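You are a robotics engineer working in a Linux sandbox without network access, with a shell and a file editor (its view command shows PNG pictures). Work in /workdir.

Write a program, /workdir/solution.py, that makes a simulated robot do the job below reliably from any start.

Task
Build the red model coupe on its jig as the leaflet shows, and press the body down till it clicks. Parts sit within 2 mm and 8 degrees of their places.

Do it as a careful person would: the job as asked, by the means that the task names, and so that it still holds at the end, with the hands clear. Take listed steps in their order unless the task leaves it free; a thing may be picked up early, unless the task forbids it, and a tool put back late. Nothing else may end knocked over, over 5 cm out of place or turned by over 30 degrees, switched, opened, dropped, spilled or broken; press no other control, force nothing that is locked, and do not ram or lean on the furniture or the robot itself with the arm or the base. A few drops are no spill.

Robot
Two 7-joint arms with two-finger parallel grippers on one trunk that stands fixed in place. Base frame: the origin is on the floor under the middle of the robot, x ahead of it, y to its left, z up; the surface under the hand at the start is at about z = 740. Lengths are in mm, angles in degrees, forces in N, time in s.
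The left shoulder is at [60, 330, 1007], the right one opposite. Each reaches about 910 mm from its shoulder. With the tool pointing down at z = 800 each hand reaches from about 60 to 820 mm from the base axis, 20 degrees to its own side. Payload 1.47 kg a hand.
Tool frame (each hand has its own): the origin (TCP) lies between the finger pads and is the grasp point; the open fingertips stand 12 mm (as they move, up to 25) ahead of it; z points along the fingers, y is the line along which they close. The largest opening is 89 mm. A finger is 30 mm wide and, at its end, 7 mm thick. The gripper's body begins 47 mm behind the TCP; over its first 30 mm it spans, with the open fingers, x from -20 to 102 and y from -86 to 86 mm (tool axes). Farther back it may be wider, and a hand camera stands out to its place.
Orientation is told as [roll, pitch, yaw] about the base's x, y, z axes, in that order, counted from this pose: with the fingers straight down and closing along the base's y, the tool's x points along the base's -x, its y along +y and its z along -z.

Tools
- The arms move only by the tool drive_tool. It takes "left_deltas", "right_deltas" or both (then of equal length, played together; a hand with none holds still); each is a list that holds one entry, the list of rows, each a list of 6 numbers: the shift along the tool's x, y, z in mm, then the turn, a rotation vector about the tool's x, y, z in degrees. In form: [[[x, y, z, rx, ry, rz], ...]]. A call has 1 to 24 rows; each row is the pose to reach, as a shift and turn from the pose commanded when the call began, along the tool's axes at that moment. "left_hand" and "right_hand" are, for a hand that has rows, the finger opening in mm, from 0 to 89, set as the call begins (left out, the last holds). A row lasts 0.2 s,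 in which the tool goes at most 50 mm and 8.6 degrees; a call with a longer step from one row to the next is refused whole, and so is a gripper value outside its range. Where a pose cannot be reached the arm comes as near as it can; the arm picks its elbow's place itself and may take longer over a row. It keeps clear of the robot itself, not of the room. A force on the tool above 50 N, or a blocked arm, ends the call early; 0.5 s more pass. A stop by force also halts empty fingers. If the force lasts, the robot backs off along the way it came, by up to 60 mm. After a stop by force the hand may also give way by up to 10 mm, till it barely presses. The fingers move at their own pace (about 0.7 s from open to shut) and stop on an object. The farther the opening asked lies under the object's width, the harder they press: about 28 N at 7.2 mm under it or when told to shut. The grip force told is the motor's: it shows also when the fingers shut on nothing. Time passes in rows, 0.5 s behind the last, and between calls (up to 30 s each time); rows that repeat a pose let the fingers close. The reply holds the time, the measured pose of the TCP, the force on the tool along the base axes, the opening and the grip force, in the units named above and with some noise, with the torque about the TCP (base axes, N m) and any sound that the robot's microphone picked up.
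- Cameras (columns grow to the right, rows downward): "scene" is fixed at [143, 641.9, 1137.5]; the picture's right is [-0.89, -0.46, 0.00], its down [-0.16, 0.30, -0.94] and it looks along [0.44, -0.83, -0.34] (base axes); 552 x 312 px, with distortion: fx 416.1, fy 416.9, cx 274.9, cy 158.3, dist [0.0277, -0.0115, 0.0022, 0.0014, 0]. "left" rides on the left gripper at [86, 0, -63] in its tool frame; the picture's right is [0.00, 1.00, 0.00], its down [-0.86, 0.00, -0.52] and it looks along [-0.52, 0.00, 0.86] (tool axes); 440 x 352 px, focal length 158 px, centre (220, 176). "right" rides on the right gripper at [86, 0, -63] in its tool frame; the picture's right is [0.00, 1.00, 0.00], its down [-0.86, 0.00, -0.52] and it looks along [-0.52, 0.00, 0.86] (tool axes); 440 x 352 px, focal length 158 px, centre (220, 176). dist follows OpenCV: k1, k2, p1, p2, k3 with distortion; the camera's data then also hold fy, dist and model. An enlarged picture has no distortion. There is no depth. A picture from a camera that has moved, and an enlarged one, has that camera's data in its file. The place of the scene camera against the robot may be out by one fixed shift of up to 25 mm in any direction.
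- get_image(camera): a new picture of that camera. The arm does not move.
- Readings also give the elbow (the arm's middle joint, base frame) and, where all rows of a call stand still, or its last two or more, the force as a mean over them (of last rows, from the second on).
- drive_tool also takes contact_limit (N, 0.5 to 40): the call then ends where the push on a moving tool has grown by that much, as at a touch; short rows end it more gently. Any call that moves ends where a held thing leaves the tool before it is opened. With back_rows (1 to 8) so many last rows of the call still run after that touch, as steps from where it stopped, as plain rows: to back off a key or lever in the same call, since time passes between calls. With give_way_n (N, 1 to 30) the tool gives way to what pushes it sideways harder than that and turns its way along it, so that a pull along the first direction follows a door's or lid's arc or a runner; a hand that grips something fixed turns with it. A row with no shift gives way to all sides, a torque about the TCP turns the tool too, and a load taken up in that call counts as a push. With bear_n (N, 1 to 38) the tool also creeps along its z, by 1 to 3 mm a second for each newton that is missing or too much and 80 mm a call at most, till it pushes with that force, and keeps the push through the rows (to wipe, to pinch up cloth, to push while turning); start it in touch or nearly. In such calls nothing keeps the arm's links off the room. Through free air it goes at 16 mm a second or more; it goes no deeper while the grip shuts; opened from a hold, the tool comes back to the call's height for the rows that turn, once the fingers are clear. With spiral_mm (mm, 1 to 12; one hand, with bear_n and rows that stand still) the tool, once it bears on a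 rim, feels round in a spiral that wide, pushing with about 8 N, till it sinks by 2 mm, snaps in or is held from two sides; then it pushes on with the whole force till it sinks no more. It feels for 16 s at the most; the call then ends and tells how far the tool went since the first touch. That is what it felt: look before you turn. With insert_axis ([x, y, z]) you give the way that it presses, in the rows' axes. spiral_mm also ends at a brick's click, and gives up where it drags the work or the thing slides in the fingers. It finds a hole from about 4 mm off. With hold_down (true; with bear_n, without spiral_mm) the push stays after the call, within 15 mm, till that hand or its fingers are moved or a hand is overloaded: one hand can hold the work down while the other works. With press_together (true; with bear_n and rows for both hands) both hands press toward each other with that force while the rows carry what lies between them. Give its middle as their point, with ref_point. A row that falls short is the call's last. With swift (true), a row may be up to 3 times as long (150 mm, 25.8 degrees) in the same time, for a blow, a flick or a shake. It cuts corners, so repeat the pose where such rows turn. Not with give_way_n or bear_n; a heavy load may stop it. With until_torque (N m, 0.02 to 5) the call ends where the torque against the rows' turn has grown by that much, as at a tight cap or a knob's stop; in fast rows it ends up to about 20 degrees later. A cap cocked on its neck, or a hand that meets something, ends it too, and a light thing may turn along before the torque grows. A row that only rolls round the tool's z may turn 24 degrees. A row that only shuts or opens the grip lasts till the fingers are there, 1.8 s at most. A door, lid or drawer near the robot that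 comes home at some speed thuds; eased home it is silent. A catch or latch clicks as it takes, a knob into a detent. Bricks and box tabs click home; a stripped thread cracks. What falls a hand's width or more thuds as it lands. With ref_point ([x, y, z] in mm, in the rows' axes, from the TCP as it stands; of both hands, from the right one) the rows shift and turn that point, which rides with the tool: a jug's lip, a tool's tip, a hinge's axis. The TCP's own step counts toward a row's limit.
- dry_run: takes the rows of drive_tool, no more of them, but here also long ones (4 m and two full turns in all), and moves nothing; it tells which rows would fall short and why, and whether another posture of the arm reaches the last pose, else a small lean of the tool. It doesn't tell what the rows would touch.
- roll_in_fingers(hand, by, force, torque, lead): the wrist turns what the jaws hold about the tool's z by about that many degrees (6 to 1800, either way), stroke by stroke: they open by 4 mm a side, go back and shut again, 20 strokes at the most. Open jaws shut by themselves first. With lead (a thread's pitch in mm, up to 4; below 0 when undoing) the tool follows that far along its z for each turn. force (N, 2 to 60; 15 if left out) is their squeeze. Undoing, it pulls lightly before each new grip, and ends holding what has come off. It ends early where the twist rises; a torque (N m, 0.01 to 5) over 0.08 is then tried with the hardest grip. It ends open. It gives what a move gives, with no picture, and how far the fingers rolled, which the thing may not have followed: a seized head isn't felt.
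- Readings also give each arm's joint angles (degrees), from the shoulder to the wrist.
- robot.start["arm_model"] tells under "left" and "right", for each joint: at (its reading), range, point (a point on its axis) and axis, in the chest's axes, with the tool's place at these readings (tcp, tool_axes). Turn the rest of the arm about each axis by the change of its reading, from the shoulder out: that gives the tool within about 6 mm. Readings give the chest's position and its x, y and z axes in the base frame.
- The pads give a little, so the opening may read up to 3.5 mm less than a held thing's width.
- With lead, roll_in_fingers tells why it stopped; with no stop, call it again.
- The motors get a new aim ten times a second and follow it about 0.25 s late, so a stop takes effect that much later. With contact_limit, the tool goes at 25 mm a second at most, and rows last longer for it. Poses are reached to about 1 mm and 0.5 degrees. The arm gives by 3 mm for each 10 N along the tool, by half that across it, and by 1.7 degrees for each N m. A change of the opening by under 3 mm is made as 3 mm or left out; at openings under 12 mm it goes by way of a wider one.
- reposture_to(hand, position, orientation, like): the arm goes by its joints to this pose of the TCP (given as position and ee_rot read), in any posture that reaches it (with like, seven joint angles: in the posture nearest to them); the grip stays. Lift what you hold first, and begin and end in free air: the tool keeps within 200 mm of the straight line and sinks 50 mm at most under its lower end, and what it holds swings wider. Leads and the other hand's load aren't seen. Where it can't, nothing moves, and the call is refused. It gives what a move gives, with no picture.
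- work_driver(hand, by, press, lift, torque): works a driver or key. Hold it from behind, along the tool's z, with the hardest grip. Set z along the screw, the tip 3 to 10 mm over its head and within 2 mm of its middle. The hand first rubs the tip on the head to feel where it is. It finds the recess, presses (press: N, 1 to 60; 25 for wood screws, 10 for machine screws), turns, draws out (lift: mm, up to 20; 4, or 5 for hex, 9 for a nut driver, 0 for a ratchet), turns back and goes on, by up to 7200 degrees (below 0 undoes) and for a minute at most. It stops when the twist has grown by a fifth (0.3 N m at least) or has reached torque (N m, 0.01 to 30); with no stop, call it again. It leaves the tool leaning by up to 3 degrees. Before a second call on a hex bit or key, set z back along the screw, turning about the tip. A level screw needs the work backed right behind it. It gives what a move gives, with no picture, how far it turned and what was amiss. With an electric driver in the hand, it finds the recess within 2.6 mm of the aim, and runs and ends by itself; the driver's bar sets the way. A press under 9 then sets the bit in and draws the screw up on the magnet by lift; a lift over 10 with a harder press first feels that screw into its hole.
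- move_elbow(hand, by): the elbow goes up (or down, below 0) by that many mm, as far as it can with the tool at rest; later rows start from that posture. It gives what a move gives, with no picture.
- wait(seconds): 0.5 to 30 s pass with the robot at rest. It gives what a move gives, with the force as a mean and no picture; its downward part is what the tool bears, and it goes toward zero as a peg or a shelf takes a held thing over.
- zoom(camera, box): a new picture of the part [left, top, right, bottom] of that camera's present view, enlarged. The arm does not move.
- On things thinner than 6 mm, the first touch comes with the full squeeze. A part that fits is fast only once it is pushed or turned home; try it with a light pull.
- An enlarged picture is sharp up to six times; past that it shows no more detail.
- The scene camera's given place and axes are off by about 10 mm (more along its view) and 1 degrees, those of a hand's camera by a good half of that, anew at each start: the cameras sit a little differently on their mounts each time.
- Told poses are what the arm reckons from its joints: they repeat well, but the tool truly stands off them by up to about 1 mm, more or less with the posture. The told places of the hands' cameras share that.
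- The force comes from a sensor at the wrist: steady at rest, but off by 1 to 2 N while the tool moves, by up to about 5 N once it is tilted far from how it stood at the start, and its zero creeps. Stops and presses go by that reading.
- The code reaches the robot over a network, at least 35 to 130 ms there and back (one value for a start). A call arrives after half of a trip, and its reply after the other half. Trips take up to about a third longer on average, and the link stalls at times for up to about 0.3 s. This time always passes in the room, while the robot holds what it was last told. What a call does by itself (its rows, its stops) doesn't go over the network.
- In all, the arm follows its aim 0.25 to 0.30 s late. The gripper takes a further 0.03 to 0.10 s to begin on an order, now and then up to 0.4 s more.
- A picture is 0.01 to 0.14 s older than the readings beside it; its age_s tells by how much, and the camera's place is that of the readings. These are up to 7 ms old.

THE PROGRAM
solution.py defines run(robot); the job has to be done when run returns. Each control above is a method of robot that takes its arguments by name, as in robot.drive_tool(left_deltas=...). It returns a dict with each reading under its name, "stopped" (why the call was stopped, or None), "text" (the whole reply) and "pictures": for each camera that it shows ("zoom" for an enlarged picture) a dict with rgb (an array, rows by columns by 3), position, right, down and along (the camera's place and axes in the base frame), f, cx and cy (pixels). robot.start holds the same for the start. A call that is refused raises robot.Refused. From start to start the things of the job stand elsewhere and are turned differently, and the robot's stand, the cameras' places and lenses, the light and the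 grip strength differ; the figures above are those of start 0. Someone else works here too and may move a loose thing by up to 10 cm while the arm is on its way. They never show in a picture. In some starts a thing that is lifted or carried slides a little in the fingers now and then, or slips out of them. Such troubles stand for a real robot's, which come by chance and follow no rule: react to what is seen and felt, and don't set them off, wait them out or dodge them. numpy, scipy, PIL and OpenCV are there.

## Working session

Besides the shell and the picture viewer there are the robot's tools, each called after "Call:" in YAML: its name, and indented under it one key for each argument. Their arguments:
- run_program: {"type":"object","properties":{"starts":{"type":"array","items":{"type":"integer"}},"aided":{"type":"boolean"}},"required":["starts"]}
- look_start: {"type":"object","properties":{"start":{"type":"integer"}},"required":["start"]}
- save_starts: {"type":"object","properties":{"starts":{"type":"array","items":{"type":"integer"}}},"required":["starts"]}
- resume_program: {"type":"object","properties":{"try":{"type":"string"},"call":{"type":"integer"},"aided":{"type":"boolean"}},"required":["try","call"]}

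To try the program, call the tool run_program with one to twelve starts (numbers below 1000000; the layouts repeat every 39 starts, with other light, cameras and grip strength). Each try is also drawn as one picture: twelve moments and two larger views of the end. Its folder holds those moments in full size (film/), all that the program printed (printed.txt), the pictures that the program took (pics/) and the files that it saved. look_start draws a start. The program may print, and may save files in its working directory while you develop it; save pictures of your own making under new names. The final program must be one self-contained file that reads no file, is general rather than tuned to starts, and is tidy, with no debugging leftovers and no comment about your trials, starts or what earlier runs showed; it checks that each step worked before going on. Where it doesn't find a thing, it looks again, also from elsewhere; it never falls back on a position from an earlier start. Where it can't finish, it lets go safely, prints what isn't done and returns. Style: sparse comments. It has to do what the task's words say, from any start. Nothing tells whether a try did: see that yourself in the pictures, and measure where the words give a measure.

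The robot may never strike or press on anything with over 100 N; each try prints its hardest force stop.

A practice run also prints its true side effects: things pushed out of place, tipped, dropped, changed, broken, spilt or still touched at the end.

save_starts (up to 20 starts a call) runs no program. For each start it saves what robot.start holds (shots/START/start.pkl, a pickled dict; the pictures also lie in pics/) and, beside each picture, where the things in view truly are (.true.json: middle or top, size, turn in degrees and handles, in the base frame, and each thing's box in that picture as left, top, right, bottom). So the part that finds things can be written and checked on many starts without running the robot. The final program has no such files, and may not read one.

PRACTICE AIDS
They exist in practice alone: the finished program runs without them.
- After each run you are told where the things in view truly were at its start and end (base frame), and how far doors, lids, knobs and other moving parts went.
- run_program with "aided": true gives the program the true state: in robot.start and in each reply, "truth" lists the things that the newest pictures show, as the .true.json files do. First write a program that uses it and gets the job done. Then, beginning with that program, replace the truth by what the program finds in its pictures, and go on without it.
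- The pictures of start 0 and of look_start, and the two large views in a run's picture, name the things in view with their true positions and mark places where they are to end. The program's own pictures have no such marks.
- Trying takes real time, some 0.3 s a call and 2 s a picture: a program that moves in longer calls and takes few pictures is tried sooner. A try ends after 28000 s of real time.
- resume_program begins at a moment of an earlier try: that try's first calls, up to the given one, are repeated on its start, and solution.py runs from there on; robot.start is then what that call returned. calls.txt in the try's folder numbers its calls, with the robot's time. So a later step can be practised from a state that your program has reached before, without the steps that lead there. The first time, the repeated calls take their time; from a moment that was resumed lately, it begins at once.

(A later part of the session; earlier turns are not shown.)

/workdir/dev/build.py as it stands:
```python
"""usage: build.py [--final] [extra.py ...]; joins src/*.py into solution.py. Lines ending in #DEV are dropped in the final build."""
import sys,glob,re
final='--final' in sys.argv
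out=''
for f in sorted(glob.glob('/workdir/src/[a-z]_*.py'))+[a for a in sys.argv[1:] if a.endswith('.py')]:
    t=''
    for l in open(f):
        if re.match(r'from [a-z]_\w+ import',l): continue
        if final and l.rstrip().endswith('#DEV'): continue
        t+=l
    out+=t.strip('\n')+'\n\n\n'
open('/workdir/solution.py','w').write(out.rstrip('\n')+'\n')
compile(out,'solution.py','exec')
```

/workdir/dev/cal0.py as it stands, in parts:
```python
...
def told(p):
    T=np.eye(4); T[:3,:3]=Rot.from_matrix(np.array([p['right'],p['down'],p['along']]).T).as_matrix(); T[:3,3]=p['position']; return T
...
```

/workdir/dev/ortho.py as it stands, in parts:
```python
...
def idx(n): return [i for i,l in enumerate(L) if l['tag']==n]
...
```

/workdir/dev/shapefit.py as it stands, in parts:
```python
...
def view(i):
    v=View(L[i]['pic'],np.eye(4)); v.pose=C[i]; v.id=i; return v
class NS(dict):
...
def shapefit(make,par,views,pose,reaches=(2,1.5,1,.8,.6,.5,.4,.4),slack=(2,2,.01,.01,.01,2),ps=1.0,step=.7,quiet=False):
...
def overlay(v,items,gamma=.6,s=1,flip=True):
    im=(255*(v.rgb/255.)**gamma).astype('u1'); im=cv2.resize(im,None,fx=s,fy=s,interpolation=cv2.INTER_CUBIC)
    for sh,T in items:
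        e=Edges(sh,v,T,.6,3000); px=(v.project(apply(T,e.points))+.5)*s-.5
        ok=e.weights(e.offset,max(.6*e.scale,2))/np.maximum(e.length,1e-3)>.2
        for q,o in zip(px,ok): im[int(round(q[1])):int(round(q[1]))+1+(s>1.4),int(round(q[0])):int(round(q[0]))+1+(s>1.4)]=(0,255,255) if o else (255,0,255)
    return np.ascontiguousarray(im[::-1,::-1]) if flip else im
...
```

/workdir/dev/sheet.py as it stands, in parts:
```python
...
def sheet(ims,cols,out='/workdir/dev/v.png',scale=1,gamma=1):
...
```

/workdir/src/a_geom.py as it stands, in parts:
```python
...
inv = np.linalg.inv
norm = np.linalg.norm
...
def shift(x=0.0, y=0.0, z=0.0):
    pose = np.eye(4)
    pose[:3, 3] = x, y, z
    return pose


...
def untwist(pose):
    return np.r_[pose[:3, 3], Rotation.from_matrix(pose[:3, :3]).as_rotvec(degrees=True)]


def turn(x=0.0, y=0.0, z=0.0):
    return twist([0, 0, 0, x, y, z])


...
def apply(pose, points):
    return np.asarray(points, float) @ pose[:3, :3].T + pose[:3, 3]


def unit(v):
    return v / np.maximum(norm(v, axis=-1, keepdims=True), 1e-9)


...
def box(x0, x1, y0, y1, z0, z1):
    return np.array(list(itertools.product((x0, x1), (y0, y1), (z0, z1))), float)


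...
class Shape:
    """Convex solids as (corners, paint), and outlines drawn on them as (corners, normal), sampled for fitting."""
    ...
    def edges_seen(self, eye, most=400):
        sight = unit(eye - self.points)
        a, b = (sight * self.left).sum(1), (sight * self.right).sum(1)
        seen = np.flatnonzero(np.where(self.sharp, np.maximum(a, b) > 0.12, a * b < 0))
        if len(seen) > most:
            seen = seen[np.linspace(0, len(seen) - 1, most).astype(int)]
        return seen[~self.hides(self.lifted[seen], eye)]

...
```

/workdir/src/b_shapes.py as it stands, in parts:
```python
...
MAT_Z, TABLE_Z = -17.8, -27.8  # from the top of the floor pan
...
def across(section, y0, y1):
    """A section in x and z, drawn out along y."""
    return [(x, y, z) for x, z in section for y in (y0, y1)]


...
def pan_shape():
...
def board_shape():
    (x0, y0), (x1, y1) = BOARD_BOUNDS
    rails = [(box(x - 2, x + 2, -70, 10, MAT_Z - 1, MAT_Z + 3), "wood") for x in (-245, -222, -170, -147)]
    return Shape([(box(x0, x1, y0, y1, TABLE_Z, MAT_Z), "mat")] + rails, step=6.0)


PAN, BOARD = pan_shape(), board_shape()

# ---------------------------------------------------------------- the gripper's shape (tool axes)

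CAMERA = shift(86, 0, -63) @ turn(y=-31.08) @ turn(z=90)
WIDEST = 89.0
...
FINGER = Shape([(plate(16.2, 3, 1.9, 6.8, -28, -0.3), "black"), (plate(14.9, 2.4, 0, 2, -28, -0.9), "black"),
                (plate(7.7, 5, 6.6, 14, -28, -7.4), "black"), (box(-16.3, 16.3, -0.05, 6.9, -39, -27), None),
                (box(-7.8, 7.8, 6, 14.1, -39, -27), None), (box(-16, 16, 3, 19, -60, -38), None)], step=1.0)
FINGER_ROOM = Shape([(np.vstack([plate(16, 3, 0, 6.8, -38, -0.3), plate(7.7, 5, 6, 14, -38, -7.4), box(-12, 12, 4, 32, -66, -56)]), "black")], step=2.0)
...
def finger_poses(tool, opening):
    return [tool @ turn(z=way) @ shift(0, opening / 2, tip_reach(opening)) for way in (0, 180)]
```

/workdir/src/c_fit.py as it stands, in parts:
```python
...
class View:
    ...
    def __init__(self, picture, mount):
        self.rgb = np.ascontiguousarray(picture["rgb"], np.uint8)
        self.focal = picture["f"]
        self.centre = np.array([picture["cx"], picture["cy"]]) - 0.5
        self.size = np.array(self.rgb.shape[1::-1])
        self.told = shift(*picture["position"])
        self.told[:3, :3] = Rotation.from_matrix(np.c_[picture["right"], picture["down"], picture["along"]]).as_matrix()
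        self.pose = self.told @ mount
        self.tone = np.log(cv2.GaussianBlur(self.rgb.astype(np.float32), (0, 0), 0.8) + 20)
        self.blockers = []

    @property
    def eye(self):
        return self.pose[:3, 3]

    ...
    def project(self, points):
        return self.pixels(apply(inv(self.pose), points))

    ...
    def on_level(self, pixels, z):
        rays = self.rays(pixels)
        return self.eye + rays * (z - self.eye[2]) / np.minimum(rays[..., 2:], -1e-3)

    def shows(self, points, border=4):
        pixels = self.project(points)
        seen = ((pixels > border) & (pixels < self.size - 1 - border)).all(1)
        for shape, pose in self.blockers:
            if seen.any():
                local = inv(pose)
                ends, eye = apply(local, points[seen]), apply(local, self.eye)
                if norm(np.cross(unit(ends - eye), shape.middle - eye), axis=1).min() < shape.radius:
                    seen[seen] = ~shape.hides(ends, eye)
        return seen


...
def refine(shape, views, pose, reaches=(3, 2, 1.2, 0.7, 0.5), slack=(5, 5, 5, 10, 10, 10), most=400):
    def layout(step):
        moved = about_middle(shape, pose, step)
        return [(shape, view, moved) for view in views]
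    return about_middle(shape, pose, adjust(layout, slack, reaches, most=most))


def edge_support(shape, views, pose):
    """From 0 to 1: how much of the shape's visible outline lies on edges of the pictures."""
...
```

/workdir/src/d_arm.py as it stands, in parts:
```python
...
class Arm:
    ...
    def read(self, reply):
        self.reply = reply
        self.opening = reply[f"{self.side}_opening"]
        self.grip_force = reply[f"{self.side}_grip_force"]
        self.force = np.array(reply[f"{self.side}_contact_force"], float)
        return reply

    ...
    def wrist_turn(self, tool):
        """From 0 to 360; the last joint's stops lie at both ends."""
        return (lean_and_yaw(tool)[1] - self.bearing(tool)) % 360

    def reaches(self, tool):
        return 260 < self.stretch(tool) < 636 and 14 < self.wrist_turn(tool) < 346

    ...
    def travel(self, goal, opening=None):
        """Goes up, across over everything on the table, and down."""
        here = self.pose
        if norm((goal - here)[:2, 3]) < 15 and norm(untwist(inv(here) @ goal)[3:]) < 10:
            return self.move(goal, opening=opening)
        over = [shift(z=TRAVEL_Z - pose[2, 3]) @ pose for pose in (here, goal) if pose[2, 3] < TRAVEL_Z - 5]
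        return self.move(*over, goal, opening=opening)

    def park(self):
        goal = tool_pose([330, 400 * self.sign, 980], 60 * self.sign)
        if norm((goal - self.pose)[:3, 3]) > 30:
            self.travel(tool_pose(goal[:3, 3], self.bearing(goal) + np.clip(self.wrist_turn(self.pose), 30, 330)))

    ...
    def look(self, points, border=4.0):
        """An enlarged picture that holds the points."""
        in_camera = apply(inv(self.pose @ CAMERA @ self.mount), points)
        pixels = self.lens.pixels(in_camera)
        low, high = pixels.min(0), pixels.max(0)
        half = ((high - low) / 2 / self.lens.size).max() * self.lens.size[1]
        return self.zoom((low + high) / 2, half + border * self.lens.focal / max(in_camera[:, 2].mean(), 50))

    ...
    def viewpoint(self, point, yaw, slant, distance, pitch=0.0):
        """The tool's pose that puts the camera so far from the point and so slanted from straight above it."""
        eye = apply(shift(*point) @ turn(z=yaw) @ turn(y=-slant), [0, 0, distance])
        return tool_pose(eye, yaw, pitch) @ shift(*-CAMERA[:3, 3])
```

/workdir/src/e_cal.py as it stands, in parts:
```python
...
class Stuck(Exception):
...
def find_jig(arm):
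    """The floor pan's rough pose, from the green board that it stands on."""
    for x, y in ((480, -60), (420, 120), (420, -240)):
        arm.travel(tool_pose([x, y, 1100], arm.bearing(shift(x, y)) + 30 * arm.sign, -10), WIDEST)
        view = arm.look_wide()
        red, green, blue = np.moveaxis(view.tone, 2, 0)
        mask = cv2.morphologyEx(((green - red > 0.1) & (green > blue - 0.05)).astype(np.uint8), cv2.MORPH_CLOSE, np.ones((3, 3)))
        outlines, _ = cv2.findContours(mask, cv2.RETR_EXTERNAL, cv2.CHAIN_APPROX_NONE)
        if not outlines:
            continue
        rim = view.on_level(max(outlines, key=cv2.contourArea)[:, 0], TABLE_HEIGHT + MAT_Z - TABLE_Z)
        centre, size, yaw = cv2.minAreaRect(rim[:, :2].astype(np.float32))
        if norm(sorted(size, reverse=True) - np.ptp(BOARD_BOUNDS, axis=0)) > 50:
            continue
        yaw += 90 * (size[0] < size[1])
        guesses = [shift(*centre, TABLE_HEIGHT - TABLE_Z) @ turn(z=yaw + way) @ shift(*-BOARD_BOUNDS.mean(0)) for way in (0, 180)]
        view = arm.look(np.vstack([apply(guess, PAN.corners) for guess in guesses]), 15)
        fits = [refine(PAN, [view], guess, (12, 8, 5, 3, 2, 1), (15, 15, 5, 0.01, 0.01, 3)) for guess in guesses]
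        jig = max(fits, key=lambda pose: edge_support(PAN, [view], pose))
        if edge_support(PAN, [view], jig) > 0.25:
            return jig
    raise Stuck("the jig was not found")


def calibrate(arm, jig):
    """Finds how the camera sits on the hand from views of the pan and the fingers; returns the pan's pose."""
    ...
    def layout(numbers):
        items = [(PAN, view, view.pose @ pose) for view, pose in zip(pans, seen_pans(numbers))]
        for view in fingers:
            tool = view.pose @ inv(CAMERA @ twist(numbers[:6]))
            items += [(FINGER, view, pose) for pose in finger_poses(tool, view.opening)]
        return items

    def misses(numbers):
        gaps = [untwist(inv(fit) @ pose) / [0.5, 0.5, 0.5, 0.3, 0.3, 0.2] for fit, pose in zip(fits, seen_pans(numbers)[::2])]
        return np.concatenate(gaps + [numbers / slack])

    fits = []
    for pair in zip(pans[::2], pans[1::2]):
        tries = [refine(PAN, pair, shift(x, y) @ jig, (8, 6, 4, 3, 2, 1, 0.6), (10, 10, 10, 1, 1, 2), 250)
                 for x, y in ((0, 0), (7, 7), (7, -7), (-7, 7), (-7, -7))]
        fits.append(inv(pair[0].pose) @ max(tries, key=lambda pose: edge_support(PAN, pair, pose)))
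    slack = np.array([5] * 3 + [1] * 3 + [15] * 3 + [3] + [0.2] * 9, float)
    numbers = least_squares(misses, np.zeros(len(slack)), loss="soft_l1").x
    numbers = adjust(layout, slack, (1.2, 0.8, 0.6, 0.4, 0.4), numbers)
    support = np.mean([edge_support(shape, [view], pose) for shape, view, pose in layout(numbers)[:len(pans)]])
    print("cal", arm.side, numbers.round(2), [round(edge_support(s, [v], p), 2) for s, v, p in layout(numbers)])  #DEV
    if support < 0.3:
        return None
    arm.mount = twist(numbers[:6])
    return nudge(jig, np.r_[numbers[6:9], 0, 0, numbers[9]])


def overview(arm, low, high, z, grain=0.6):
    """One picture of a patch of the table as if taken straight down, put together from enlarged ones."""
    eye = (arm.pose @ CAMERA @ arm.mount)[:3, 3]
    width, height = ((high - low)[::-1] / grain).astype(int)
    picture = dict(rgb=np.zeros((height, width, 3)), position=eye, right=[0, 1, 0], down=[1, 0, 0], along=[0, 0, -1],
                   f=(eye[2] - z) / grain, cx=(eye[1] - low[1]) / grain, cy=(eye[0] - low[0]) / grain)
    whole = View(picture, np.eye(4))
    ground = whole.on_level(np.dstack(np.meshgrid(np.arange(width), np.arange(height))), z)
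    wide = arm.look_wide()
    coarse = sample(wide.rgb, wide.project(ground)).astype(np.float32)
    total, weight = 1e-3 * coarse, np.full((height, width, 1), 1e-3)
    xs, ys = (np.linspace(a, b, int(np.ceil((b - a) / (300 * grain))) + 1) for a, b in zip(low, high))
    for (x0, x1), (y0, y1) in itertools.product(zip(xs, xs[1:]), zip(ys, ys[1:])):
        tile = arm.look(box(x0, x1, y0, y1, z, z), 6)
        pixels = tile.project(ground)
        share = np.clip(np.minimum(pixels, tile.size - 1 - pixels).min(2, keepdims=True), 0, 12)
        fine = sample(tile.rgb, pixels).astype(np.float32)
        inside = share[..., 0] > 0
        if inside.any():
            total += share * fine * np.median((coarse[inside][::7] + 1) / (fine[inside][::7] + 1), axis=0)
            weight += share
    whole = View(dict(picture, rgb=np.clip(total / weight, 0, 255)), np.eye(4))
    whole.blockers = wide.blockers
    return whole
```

Call:
run_program:
  starts: [2,7]

```text
start 2: the program ran to its end; ended at 62 s after 75 calls; force stops 0; side effects: none; picture: runs/006_start2/film.png
truly, at the start (base frame, mm): wheel set middle [536.0, 109.0, 759.0], turned 98.0 degrees; wheel set middle [655.0, 4.0, 763.0], turned 71.0 degrees; engine block middle [688.0, 147.0, 760.0], turned 12.0 degrees; intake plenum middle [804.0, 93.0, 754.0], turned -113.0 degrees; intake plenum middle [825.0, -176.0, 745.0], turned 90.0 degrees; rear silencer middle [556.0, -151.0, 756.0], turned -58.0 degrees; spare wheel middle [589.0, -61.0, 754.0], turned 94.0 degrees; cockpit tub middle [780.0, -435.0, 760.0], turned 95.0 degrees; tan bucket seat middle [534.0, -221.0, 766.0], turned -31.0 degrees; tan bucket seat middle [622.0, -301.0, 766.0], turned -79.0 degrees; cockpit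 dashboard middle [540.0, -370.0, 757.0], turned -58.0 degrees; rear wing middle [666.0, -444.0, 753.0], turned 48.0 degrees; coupe body middle [742.0, -145.0, 770.0], turned -90.0 degrees; black floor pan middle [630.0, -145.0, 769.0], turned -90.0 degrees; coupe project board middle [670.0, -145.0, 753.0], turned -90.0 degrees
truly, at the end (base frame, mm): wheel set middle [536.0, 109.0, 759.0], turned 98.0 degrees; wheel set middle [655.0, 4.0, 763.0], turned 71.0 degrees; engine block middle [688.0, 147.0, 760.0], turned 12.0 degrees; intake plenum middle [804.0, 93.0, 754.0], turned -113.0 degrees; intake plenum middle [825.0, -176.0, 745.0], turned 90.0 degrees; rear silencer middle [556.0, -151.0, 756.0], turned -58.0 degrees; spare wheel middle [589.0, -61.0, 754.0], turned 94.0 degrees; cockpit tub middle [780.0, -435.0, 760.0], turned 95.0 degrees; tan bucket seat middle [534.0, -221.0, 766.0], turned -31.0 degrees; tan bucket seat middle [622.0, -301.0, 766.0], turned -79.0 degrees; cockpit dashboard middle [540.0, -370.0, 757.0], turned -58.0 degrees; rear wing middle [666.0, -444.0, 753.0], turned 48.0 degrees; coupe body middle [742.0, -145.0, 770.0], turned -90.0 degrees; black floor pan middle [630.0, -145.0, 769.0], turned -90.0 degrees; coupe project board middle [670.0, -145.0, 753.0], turned -90.0 degrees; coupe leaflet middle [945.0, -137.0, 873.0], turned -91.0 degrees
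rough [ 630.6 -148.6  774.7    0.     0.   -90.2]
cal right [ 3.7   1.12  7.37  0.49 -0.03 -0.21  0.14  3.92 -7.96  0.29 -0.1   0.07  0.1   0.12 -0.21  0.12 -0.02  0.14 -0.21] [0.52, 0.54, 0.65, 0.57, 0.6, 0.6, 0.66, 0.77, 0.77, 0.79, 0.71, 0.76]
jig [ 630.69 -144.65  766.69    0.      0.    -89.94] 14.434804677963257
True 24; True 35; cal left [ 2.9   3.43  6.87  0.26 -0.47 -0.24 -0.42  0.5   0.23 -0.15  0.14  0.05  0.05  0.08  0.09 -0.16 -0.21 -0.13  0.11] [0.63, 0.6, 0.62, 0.58, 0.59, 0.58, 0.74, 0.7, 0.81, 0.68, 0.72, 0.68]
jig [ 630.27 -144.15  766.93    0.      0.    -90.09]
False 56; False 62;

start 7: the program ran to its end; ended at 58 s after 75 calls; force stops 0; side effects: none; picture: runs/006_start7/film.png
truly, at the start (base frame, mm): wheel set middle [552.0, 113.0, 763.0], turned -35.0 degrees; wheel set middle [643.0, 236.0, 753.0], turned 79.0 degrees; engine block middle [774.0, 167.0, 760.0], turned -167.0 degrees; intake plenum middle [533.0, -14.0, 754.0], turned -32.0 degrees; intake plenum middle [827.0, -130.0, 745.0], turned -79.0 degrees; rear silencer middle [696.0, 162.0, 756.0], turned 29.0 degrees; spare wheel middle [643.0, 65.0, 754.0], turned 47.0 degrees; cockpit tub middle [643.0, -276.0, 760.0], turned 179.0 degrees; tan bucket seat middle [513.0, -151.0, 756.0], turned -153.0 degrees; tan bucket seat middle [744.0, -400.0, 752.0], turned -173.0 degrees; cockpit dashboard middle [540.0, -402.0, 755.0], turned -24.0 degrees; rear wing middle [511.0, -223.0, 752.0], turned 82.0 degrees; coupe body middle [742.0, -95.0, 770.0], turned -90.0 degrees; black floor pan middle [630.0, -95.0, 769.0], turned -90.0 degrees; coupe project board middle [670.0, -95.0, 753.0], turned -90.0 degrees
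truly, at the end (base frame, mm): wheel set middle [552.0, 113.0, 763.0], turned -35.0 degrees; wheel set middle [643.0, 236.0, 753.0], turned 79.0 degrees; engine block middle [774.0, 167.0, 760.0], turned -167.0 degrees; intake plenum middle [533.0, -14.0, 754.0], turned -32.0 degrees; intake plenum middle [827.0, -130.0, 745.0], turned -79.0 degrees; rear silencer middle [696.0, 162.0, 756.0], turned 29.0 degrees; spare wheel middle [643.0, 65.0, 754.0], turned 47.0 degrees; cockpit tub middle [643.0, -276.0, 760.0], turned 179.0 degrees; tan bucket seat middle [513.0, -151.0, 756.0], turned -153.0 degrees; tan bucket seat middle [744.0, -400.0, 752.0], turned -173.0 degrees; cockpit dashboard middle [540.0, -402.0, 755.0], turned -24.0 degrees; rear wing middle [511.0, -223.0, 752.0], turned 82.0 degrees; coupe body middle [742.0, -95.0, 770.0], turned -90.0 degrees; black floor pan middle [630.0, -95.0, 769.0], turned -90.0 degrees; coupe project board middle [670.0, -95.0, 753.0], turned -90.0 degrees; coupe leaflet middle [943.0, -136.0, 873.0], turned -92.0 degrees
rough [631.1 -92.1 750.4   0.    0.  -90.7]
cal right [ 1.88 -2.21 -4.36 -0.21 -1.47  2.81 -1.71  0.03  5.25 -2.99 -0.13 -0.26  0.19  0.3   0.03 -0.08 -0.17  0.24 -0.11] [0.47, 0.54, 0.18, 0.28, 0.61, 0.57, 0.13, 0.15, 0.18, 0.04, 0.11, 0.17]
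jig [629.36 -92.09 755.62   0.     0.   -93.7 ] 13.968080520629883
True 23; True 34; cal left [ 0.46 -2.3   1.87 -0.23  0.43 -0.51  2.36 -1.19 12.71  4.21  0.04  0.2   0.23  0.21 -0.   -0.03 -0.25 -0.2  -0.2 ] [0.6, 0.52, 0.6, 0.59, 0.59, 0.47, 0.8, 0.74, 0.81, 0.74, 0.77, 0.64]
jig [631.72 -93.27 768.33  -0.     0.   -89.49]
False 54; False 61;
```

```bash
cd /workdir/dev; python3 -c "
import pickle,glob;from sheet import *
ims=[]
for f in sorted(glob.glob('../runs/*/survey.pkl'))[-2:]: ims+=[v['rgb'] for v in pickle.load(open(f,'rb'))['views']]
sheet(ims,4,scale=.55,gamma=.8)"
```

```text
(no output)
```

View /workdir/dev/v.png

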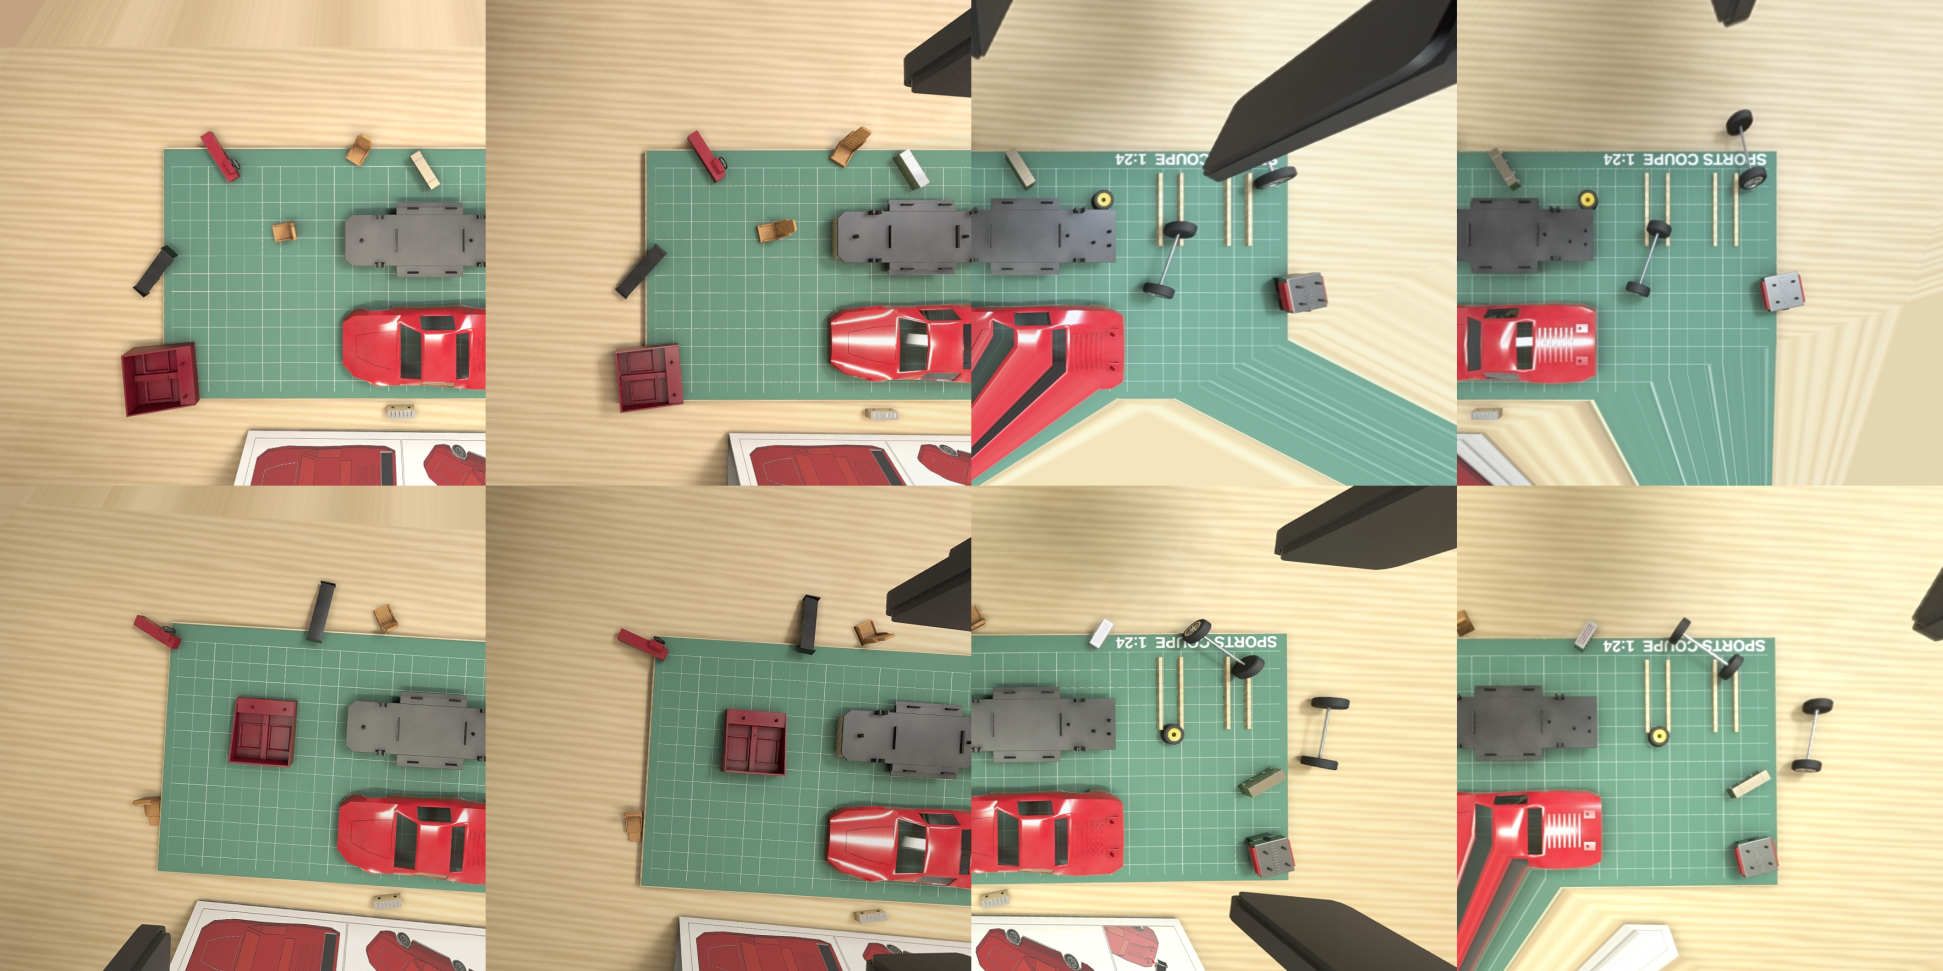

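```bash
cd /workdir/dev; cat > m5.py <<'EOF'
from shapefit import *
V=[view(i) for i in idx('full')]
CAR=shift(580.15,-95,767.8)@turn(z=-90)
from b_shapes import *
for v in V: v.blockers=[(FINGER,p) for p in finger_poses(v.told@inv(CAMERA),88.9)]
def leaf(p): return [(across([(0,0.5),(p.d*10,p.h*10),(p.d*10+2,p.h*10-1),(2,0)],-p.w,p.w),'w')]
best_=None
for d in(12,13.5,15,16.5,18):
    par=dict(d=d,h=26.5,w=210); sh=Shape(leaf(NS(par)),step=5)
    T=refine(sh,V[::3],shift(790,-68,740)@turn(z=-1),(10,6,4,2),(10,10,.01,.01,.01,2)); s=edge_support(sh,V[::3],T); print(d,s,T[:3,3])
    if best_ is None or s>best_[0]: best_=(s,par,T)
sh,T=shapefit(leaf,best_[1],V[::2],best_[2],reaches=(8,6,4,3,2,2),step=5,ps=3)
def rails(p): return [(box(x-p.w,x+p.w,p.y0,p.y1,-18.5,p.h),'w') for x in(p.a,p.b,p.c,p.d)]+[(box(p.X0,p.X1,p.Y0,p.Y1,-27.8,-17.8),'m')]
s2,T2=shapefit(rails,dict(a=-245,b=-222,c=-170,d=-147,w=2,y0=-70,y1=10,h=-15,X0=-294,X1=296,Y0=-100,Y1=180),V[::2]+[view(i) for i in idx('axle')],CAR,step=3,slack=[.001]*6,reaches=(3,2,1.5,1,1))
sheet([overlay(view(i),[(sh,T),(s2,T2)]) for i in(10,25,70,94)],4)
EOF
python3 m5.py
```

```text
12 0.2720283848888947 [793.05422096 -69.73711206 740.00005847]
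13.5 0.2977210177653248 [792.40794159 -69.49598853 740.00104508]
15 0.2933149812279915 [792.27011352 -67.44447377 740.00133334]
16.5 0.2631872623072732 [792.61780581 -68.91396815 739.99979149]
18 0.24840171852611098 [792.58208139 -68.88030702 740.00096904]
d=14.79, h=27.27, w=210.42
  pose [790.36 -69.39 740.  ] [-0.01  0.   -1.25] support 0.35
a=-245.65, b=-222.55, c=-170.63, d=-147.53, w=2.01, y0=-72.00, y1=8.07, h=-14.47, X0=-291.80, X1=295.62, Y0=-97.79, Y1=177.62
  pose [580.15 -95.   767.8 ] [ -0.   0. -90.] support 0.6
```

View /workdir/dev/v.png

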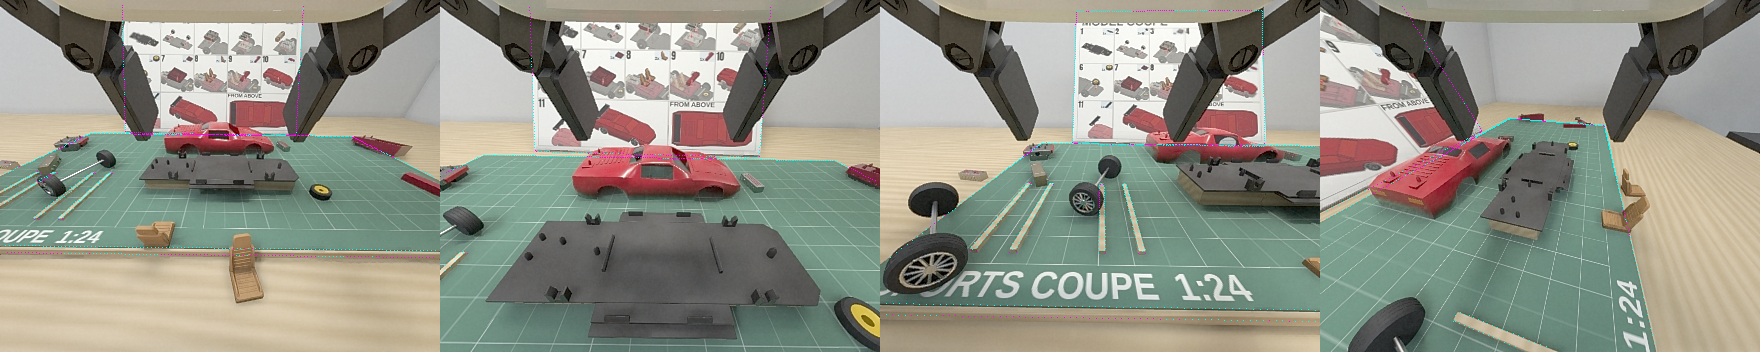

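```bash
cd /workdir/src; cat > ../dev/ed.py <<'EOF'
def sub(f,a,b,n=1):
    p=f if f.startswith('/') else '/workdir/src/'+f; s=open(p).read()
    assert s.count(a)>=1,('missing',f,a[:70])
    assert n!=1 or s.count(a)==1,('many',f,a[:70])
    open(p,'w').write(s.replace(a,b))
def between(f,a,b,new):
    p='/workdir/src/'+f; s=open(p).read(); i=s.index(a); j=s.index(b,i) if b else len(s)
    open(p,'w').write(s[:i]+new+s[j:])
EOF
PYTHONPATH=../dev python3 - <<'EOF'
from ed import *
sub('b_shapes.py','box(x - 2, x + 2, -70, 10, MAT_Z - 1, MAT_Z + 3), "wood") for x in (-245, -222, -170, -147)]','box(x - 2, x + 2, -72, 8, MAT_Z - 1, MAT_Z + 3.3), "wood") for x in (-245.6, -222.5, -170.6, -147.5)]')
sub('b_shapes.py','PAN, BOARD = pan_shape(), board_shape()\n','''PAN, BOARD = pan_shape(), board_shape()
LEAFLET = Shape([(across([(0, 0.5), (147, 270), (149, 269), (2, 0)], -210.5, 210.5), "any")], step=6.0)
''')
sub('b_shapes.py','(box(-16, 16, 3, 19, -60, -38), None)], step=1.0)','(box(-16, 16, 3, 19, -60, -38), None),\n                (box(-16, 16, -15, 50, -120, -58), None)], step=1.0)')
sub('c_fit.py','''        self.blockers = []
''','''        self.blockers = []
        self.source = None  # the view that this one was redrawn from
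''')
sub('c_fit.py','''        for shape, pose in self.blockers:
''','''        if self.source:
            seen &= self.source.shows(points, 1)
        for shape, pose in self.blockers:
''')
open('c_fit.py','a').write('''

class Evidence:
    """Blurred maps of a picture's edges by direction, and of its paints, around a point: for trying many poses fast."""

    DIRECTIONS = 12

    def __init__(self, view, point, radius, grain):
        self.view = view
        scale = view.focal / max(apply(inv(view.pose), point)[2], 40)
        self.shrink = min(1 / (grain * scale), 1.0)
        half = int(1.3 * radius * scale * self.shrink) + 4
        self.width = 2 * half
        self.origin = view.project(point) * self.shrink - half
        warp = np.c_[self.shrink * np.eye(2), -self.origin]
        tone = view.tone if self.shrink > 0.7 else cv2.GaussianBlur(view.tone, (0, 0), 0.4 / self.shrink)
        tone = cv2.warpAffine(tone, warp, (self.width, self.width), borderMode=cv2.BORDER_REPLICATE)
        plain = cv2.morphologyEx(tone, cv2.MORPH_OPEN, np.ones((3, 3)))  # wipes out the mat's grid
        dx, dy = cv2.Sobel(plain, -1, 1, 0) / 8, cv2.Sobel(plain, -1, 0, 1) / 8
        xx, yy, xy = (dx * dx).sum(2), (dy * dy).sum(2), (dx * dy).sum(2)
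        rise = np.maximum(np.sqrt(xx + yy) - 0.012, 0)
        strength, direction = rise / (rise + 0.05), np.arctan2(2 * xy, xx - yy)
        layers = [cv2.dilate(strength * np.exp(4 * np.cos(direction - 2 * np.pi * k / self.DIRECTIONS) - 4), np.ones((3, 3)))
                  for k in range(self.DIRECTIONS)]
        self.edges = np.array([cv2.GaussianBlur(layer, (0, 0), 1.0) for layer in layers])

    def _sums(self, maps, layer, points, moves):
        seen = self.view.shows(points)
        cells = (self.view.project(points[seen]) * self.shrink - self.origin).round().astype(int)
        flat = (layer[seen] * self.width + cells[:, 1]) * self.width + cells[:, 0]
        return maps.take(flat[:, None] + moves, mode="clip").sum(0), max(seen.sum(), 0.3 * len(seen))

    def tally(self, shape, pose, shifts):
        """For each shift of the pose, the evidence found; and the most there could be."""
        middle = apply(pose, shape.middle)
        moves = ((self.view.project(middle + shifts) - self.view.project(middle)) * self.shrink).round().astype(int) @ [1, self.width]
        index = shape.edges_seen(apply(inv(pose), self.view.eye), 130)
        points = apply(pose, shape.points[index])
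        along = self.view.project(points + shape.tangents[index] @ pose[:3, :3].T) - self.view.project(points)
        layer = (np.arctan2(along[:, 0], -along[:, 1]) * self.DIRECTIONS / np.pi).round().astype(int) % self.DIRECTIONS
        return self._sums(self.edges, layer, points, moves)


def lattice(half, step, heights=(0.0,)):
    line = np.arange(-(half // step), half // step + 1) * step
    return np.array(list(itertools.product(line, line, heights)))


def search(shape, views, poses, shifts, grain=0.7, keep=4):
    """The few best of all the poses at all the shifts, best first."""
    middles = np.array([apply(pose, shape.middle) for pose in poses])
    radius = shape.radius + norm(shifts, axis=1).max() + norm(middles - middles.mean(0), axis=1).max()
    maps = [Evidence(view, middles.mean(0), radius, grain) for view in views]
    found = []
    for pose in poses:
        got, due = (sum(column) for column in zip(*(evidence.tally(shape, pose, shifts) for evidence in maps)))
        found.append((got.max() / max(due, 1), shift(*shifts[got.argmax()]) @ pose))
    return [pose for _, pose in sorted(found, key=lambda pair: -pair[0])[:keep]]
''')
between('e_cal.py','        view = arm.look(np.vstack([apply(guess','        jig = max(fits','''        view = arm.look(np.vstack([apply(guess, PAN.corners) for guess in guesses]), 15)
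        fits = [refine(PAN, [view], pose, (4, 3, 2, 1), (5, 5, 1, 0.01, 0.01, 2)) for pose in search(PAN, [view], guesses, lattice(24, 2), 1.2)]
''')
between('e_cal.py','        tries = [refine(PAN, pair','        fits.append','''        guesses = [shift(*along * unit(pair[0].eye - jig[:3, 3])) @ jig @ turn(z=yaw) for along in range(-15, 16, 3) for yaw in (-1.5, 0, 1.5)]
        tries = [refine(PAN, pair, pose, (2.5, 2, 1, 0.6), (5, 5, 5, 1, 1, 2)) for pose in search(PAN, pair, guesses, lattice(24, 1.5), 0.9, 3)]
''')
sub('e_cal.py','''    support = np.mean([edge_support(shape, [view], pose) for shape, view, pose in layout(numbers)[:len(pans)]])
''','''    support = [edge_support(shape, [view], pose) for shape, view, pose in layout(numbers)]
''')
sub('e_cal.py','''    print("cal", arm.side, numbers.round(2), [round(edge_support(s, [v], p), 2) for s, v, p in layout(numbers)])  #DEV
    if support < 0.3:''','''    print("cal", arm.side, numbers[:6].round(1), abs(numbers[10:]).max().round(2), min(support[:6]).round(2), min(support[6:]).round(2))  #DEV
    if sorted(support)[1] < 0.33:''')
sub('e_cal.py','whole.blockers = wide.blockers','whole.source = wide')
sub('e_cal.py','''        share = np.clip(np.minimum(pixels, tile.size - 1 - pixels).min(2, keepdims=True), 0, 12)
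''','''        room = np.minimum(pixels, tile.size.astype(np.float32) - 1 - pixels)
        share = np.clip(np.minimum(room[..., :1], room[..., 1:]), 0, 12)
''')
sub('e_cal.py','''    ground = whole.on_level(np.dstack(np.meshgrid(np.arange(width), np.arange(height))), z)
''','''    grid = np.dstack(np.meshgrid(np.arange(width), np.arange(height))).astype(np.float32)
    marks = np.float32([(0.3, 0.3), (0.7, 0.3), (0.7, 0.7), (0.3, 0.7)] * whole.size)

    def pixels_in(view):
        return cv2.perspectiveTransform(grid, cv2.getPerspectiveTransform(marks, np.float32(view.project(whole.on_level(marks, z)))))

''')
sub('e_cal.py','wide.project(ground)','pixels_in(wide)'); sub('e_cal.py','tile.project(ground)','pixels_in(tile)')
sub('e_cal.py','np.full((height, width, 1), 1e-3)','np.full((height, width, 1), 1e-3, np.float32)')
open('e_cal.py','a').write('''

def vantage(arm, eye, points):
    """A pose in reach, with the camera near the eye, that shows most of the points; and its cost."""
    options = []
    lens = arm.lens
    for pull, yaw, pitch in itertools.product((0, 0.08, 0.16, 0.3), range(0, 360, 30), (-15, -5, 5, 15)):
        tool = arm.viewpoint(eye + pull * (arm.shoulder - eye), yaw, 0, 0, pitch)
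        if arm.reaches(tool):
            lens.pose, lens.blockers = tool @ CAMERA, [(FINGER, pose) for pose in finger_poses(tool, WIDEST)]
            swing = abs(arm.wrist_turn(tool) - arm.wrist_turn(arm.pose))
            options.append((1 - lens.shows(points).mean() + pull / 2 + swing / 6000, tool))
    return min(options, key=lambda option: option[0], default=(np.inf, None))
''')
EOF
cat > ../dev/x_survey.py <<'EOF'
import pickle,time
def run(robot):
    np.set_printoptions(suppress=True,linewidth=200,legacy='1.25')
    t=time.time()
    left,right=Arm(robot,'left'),Arm(robot,'right')
    left.park()
    jig=find_jig(right); print('rough',untwist(jig).round(1))
    jig=calibrate(right,jig); print('jig',untwist(jig).round(2))
    out=[]
    mid=apply(jig,[0,40,MAT_Z]); arm=right
    for dx,dy in((10,-300),(-130,-70),(-130,70),(10,300)):
        if arm is right and mid[1]+dy>0:
            right.park(); arm=left
            j=calibrate(left,jig); left.offset=(jig-j)[:3,3]; print('jig',untwist(j).round(2))
        ys=sorted([mid[1]-80*np.sign(dy),mid[1]+460*np.sign(dy)])
        low,high=np.array([mid[0]-310,ys[0]]),np.array([mid[0]+230,ys[1]])
        pts=np.r_[(low+high)/2,mid[2]]+lattice(240,40)
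        c,goal=vantage(arm,mid+[dx,dy,400],pts)
        ok=arm.travel(goal)
        v=overview(arm,low,high,mid[2]+5)
        def d(v): return dict(rgb=v.rgb,position=v.eye,right=v.pose[:3,0],down=v.pose[:3,1],along=v.pose[:3,2],f=v.focal,cx=v.centre[0]+.5,cy=v.centre[1]+.5)
        out.append(dict(d(v),source=d(v.source),tool=v.source.tool,side=arm.side))
        print(ok,round(c,2),round(time.time()-t),end='; ')
    pickle.dump(dict(jig=jig,views=out),open('survey.pkl','wb'))
EOF
cd ..; rm runs/006*/survey.pkl; python3 dev/build.py dev/x_survey.py
```

```text
(no output)
```

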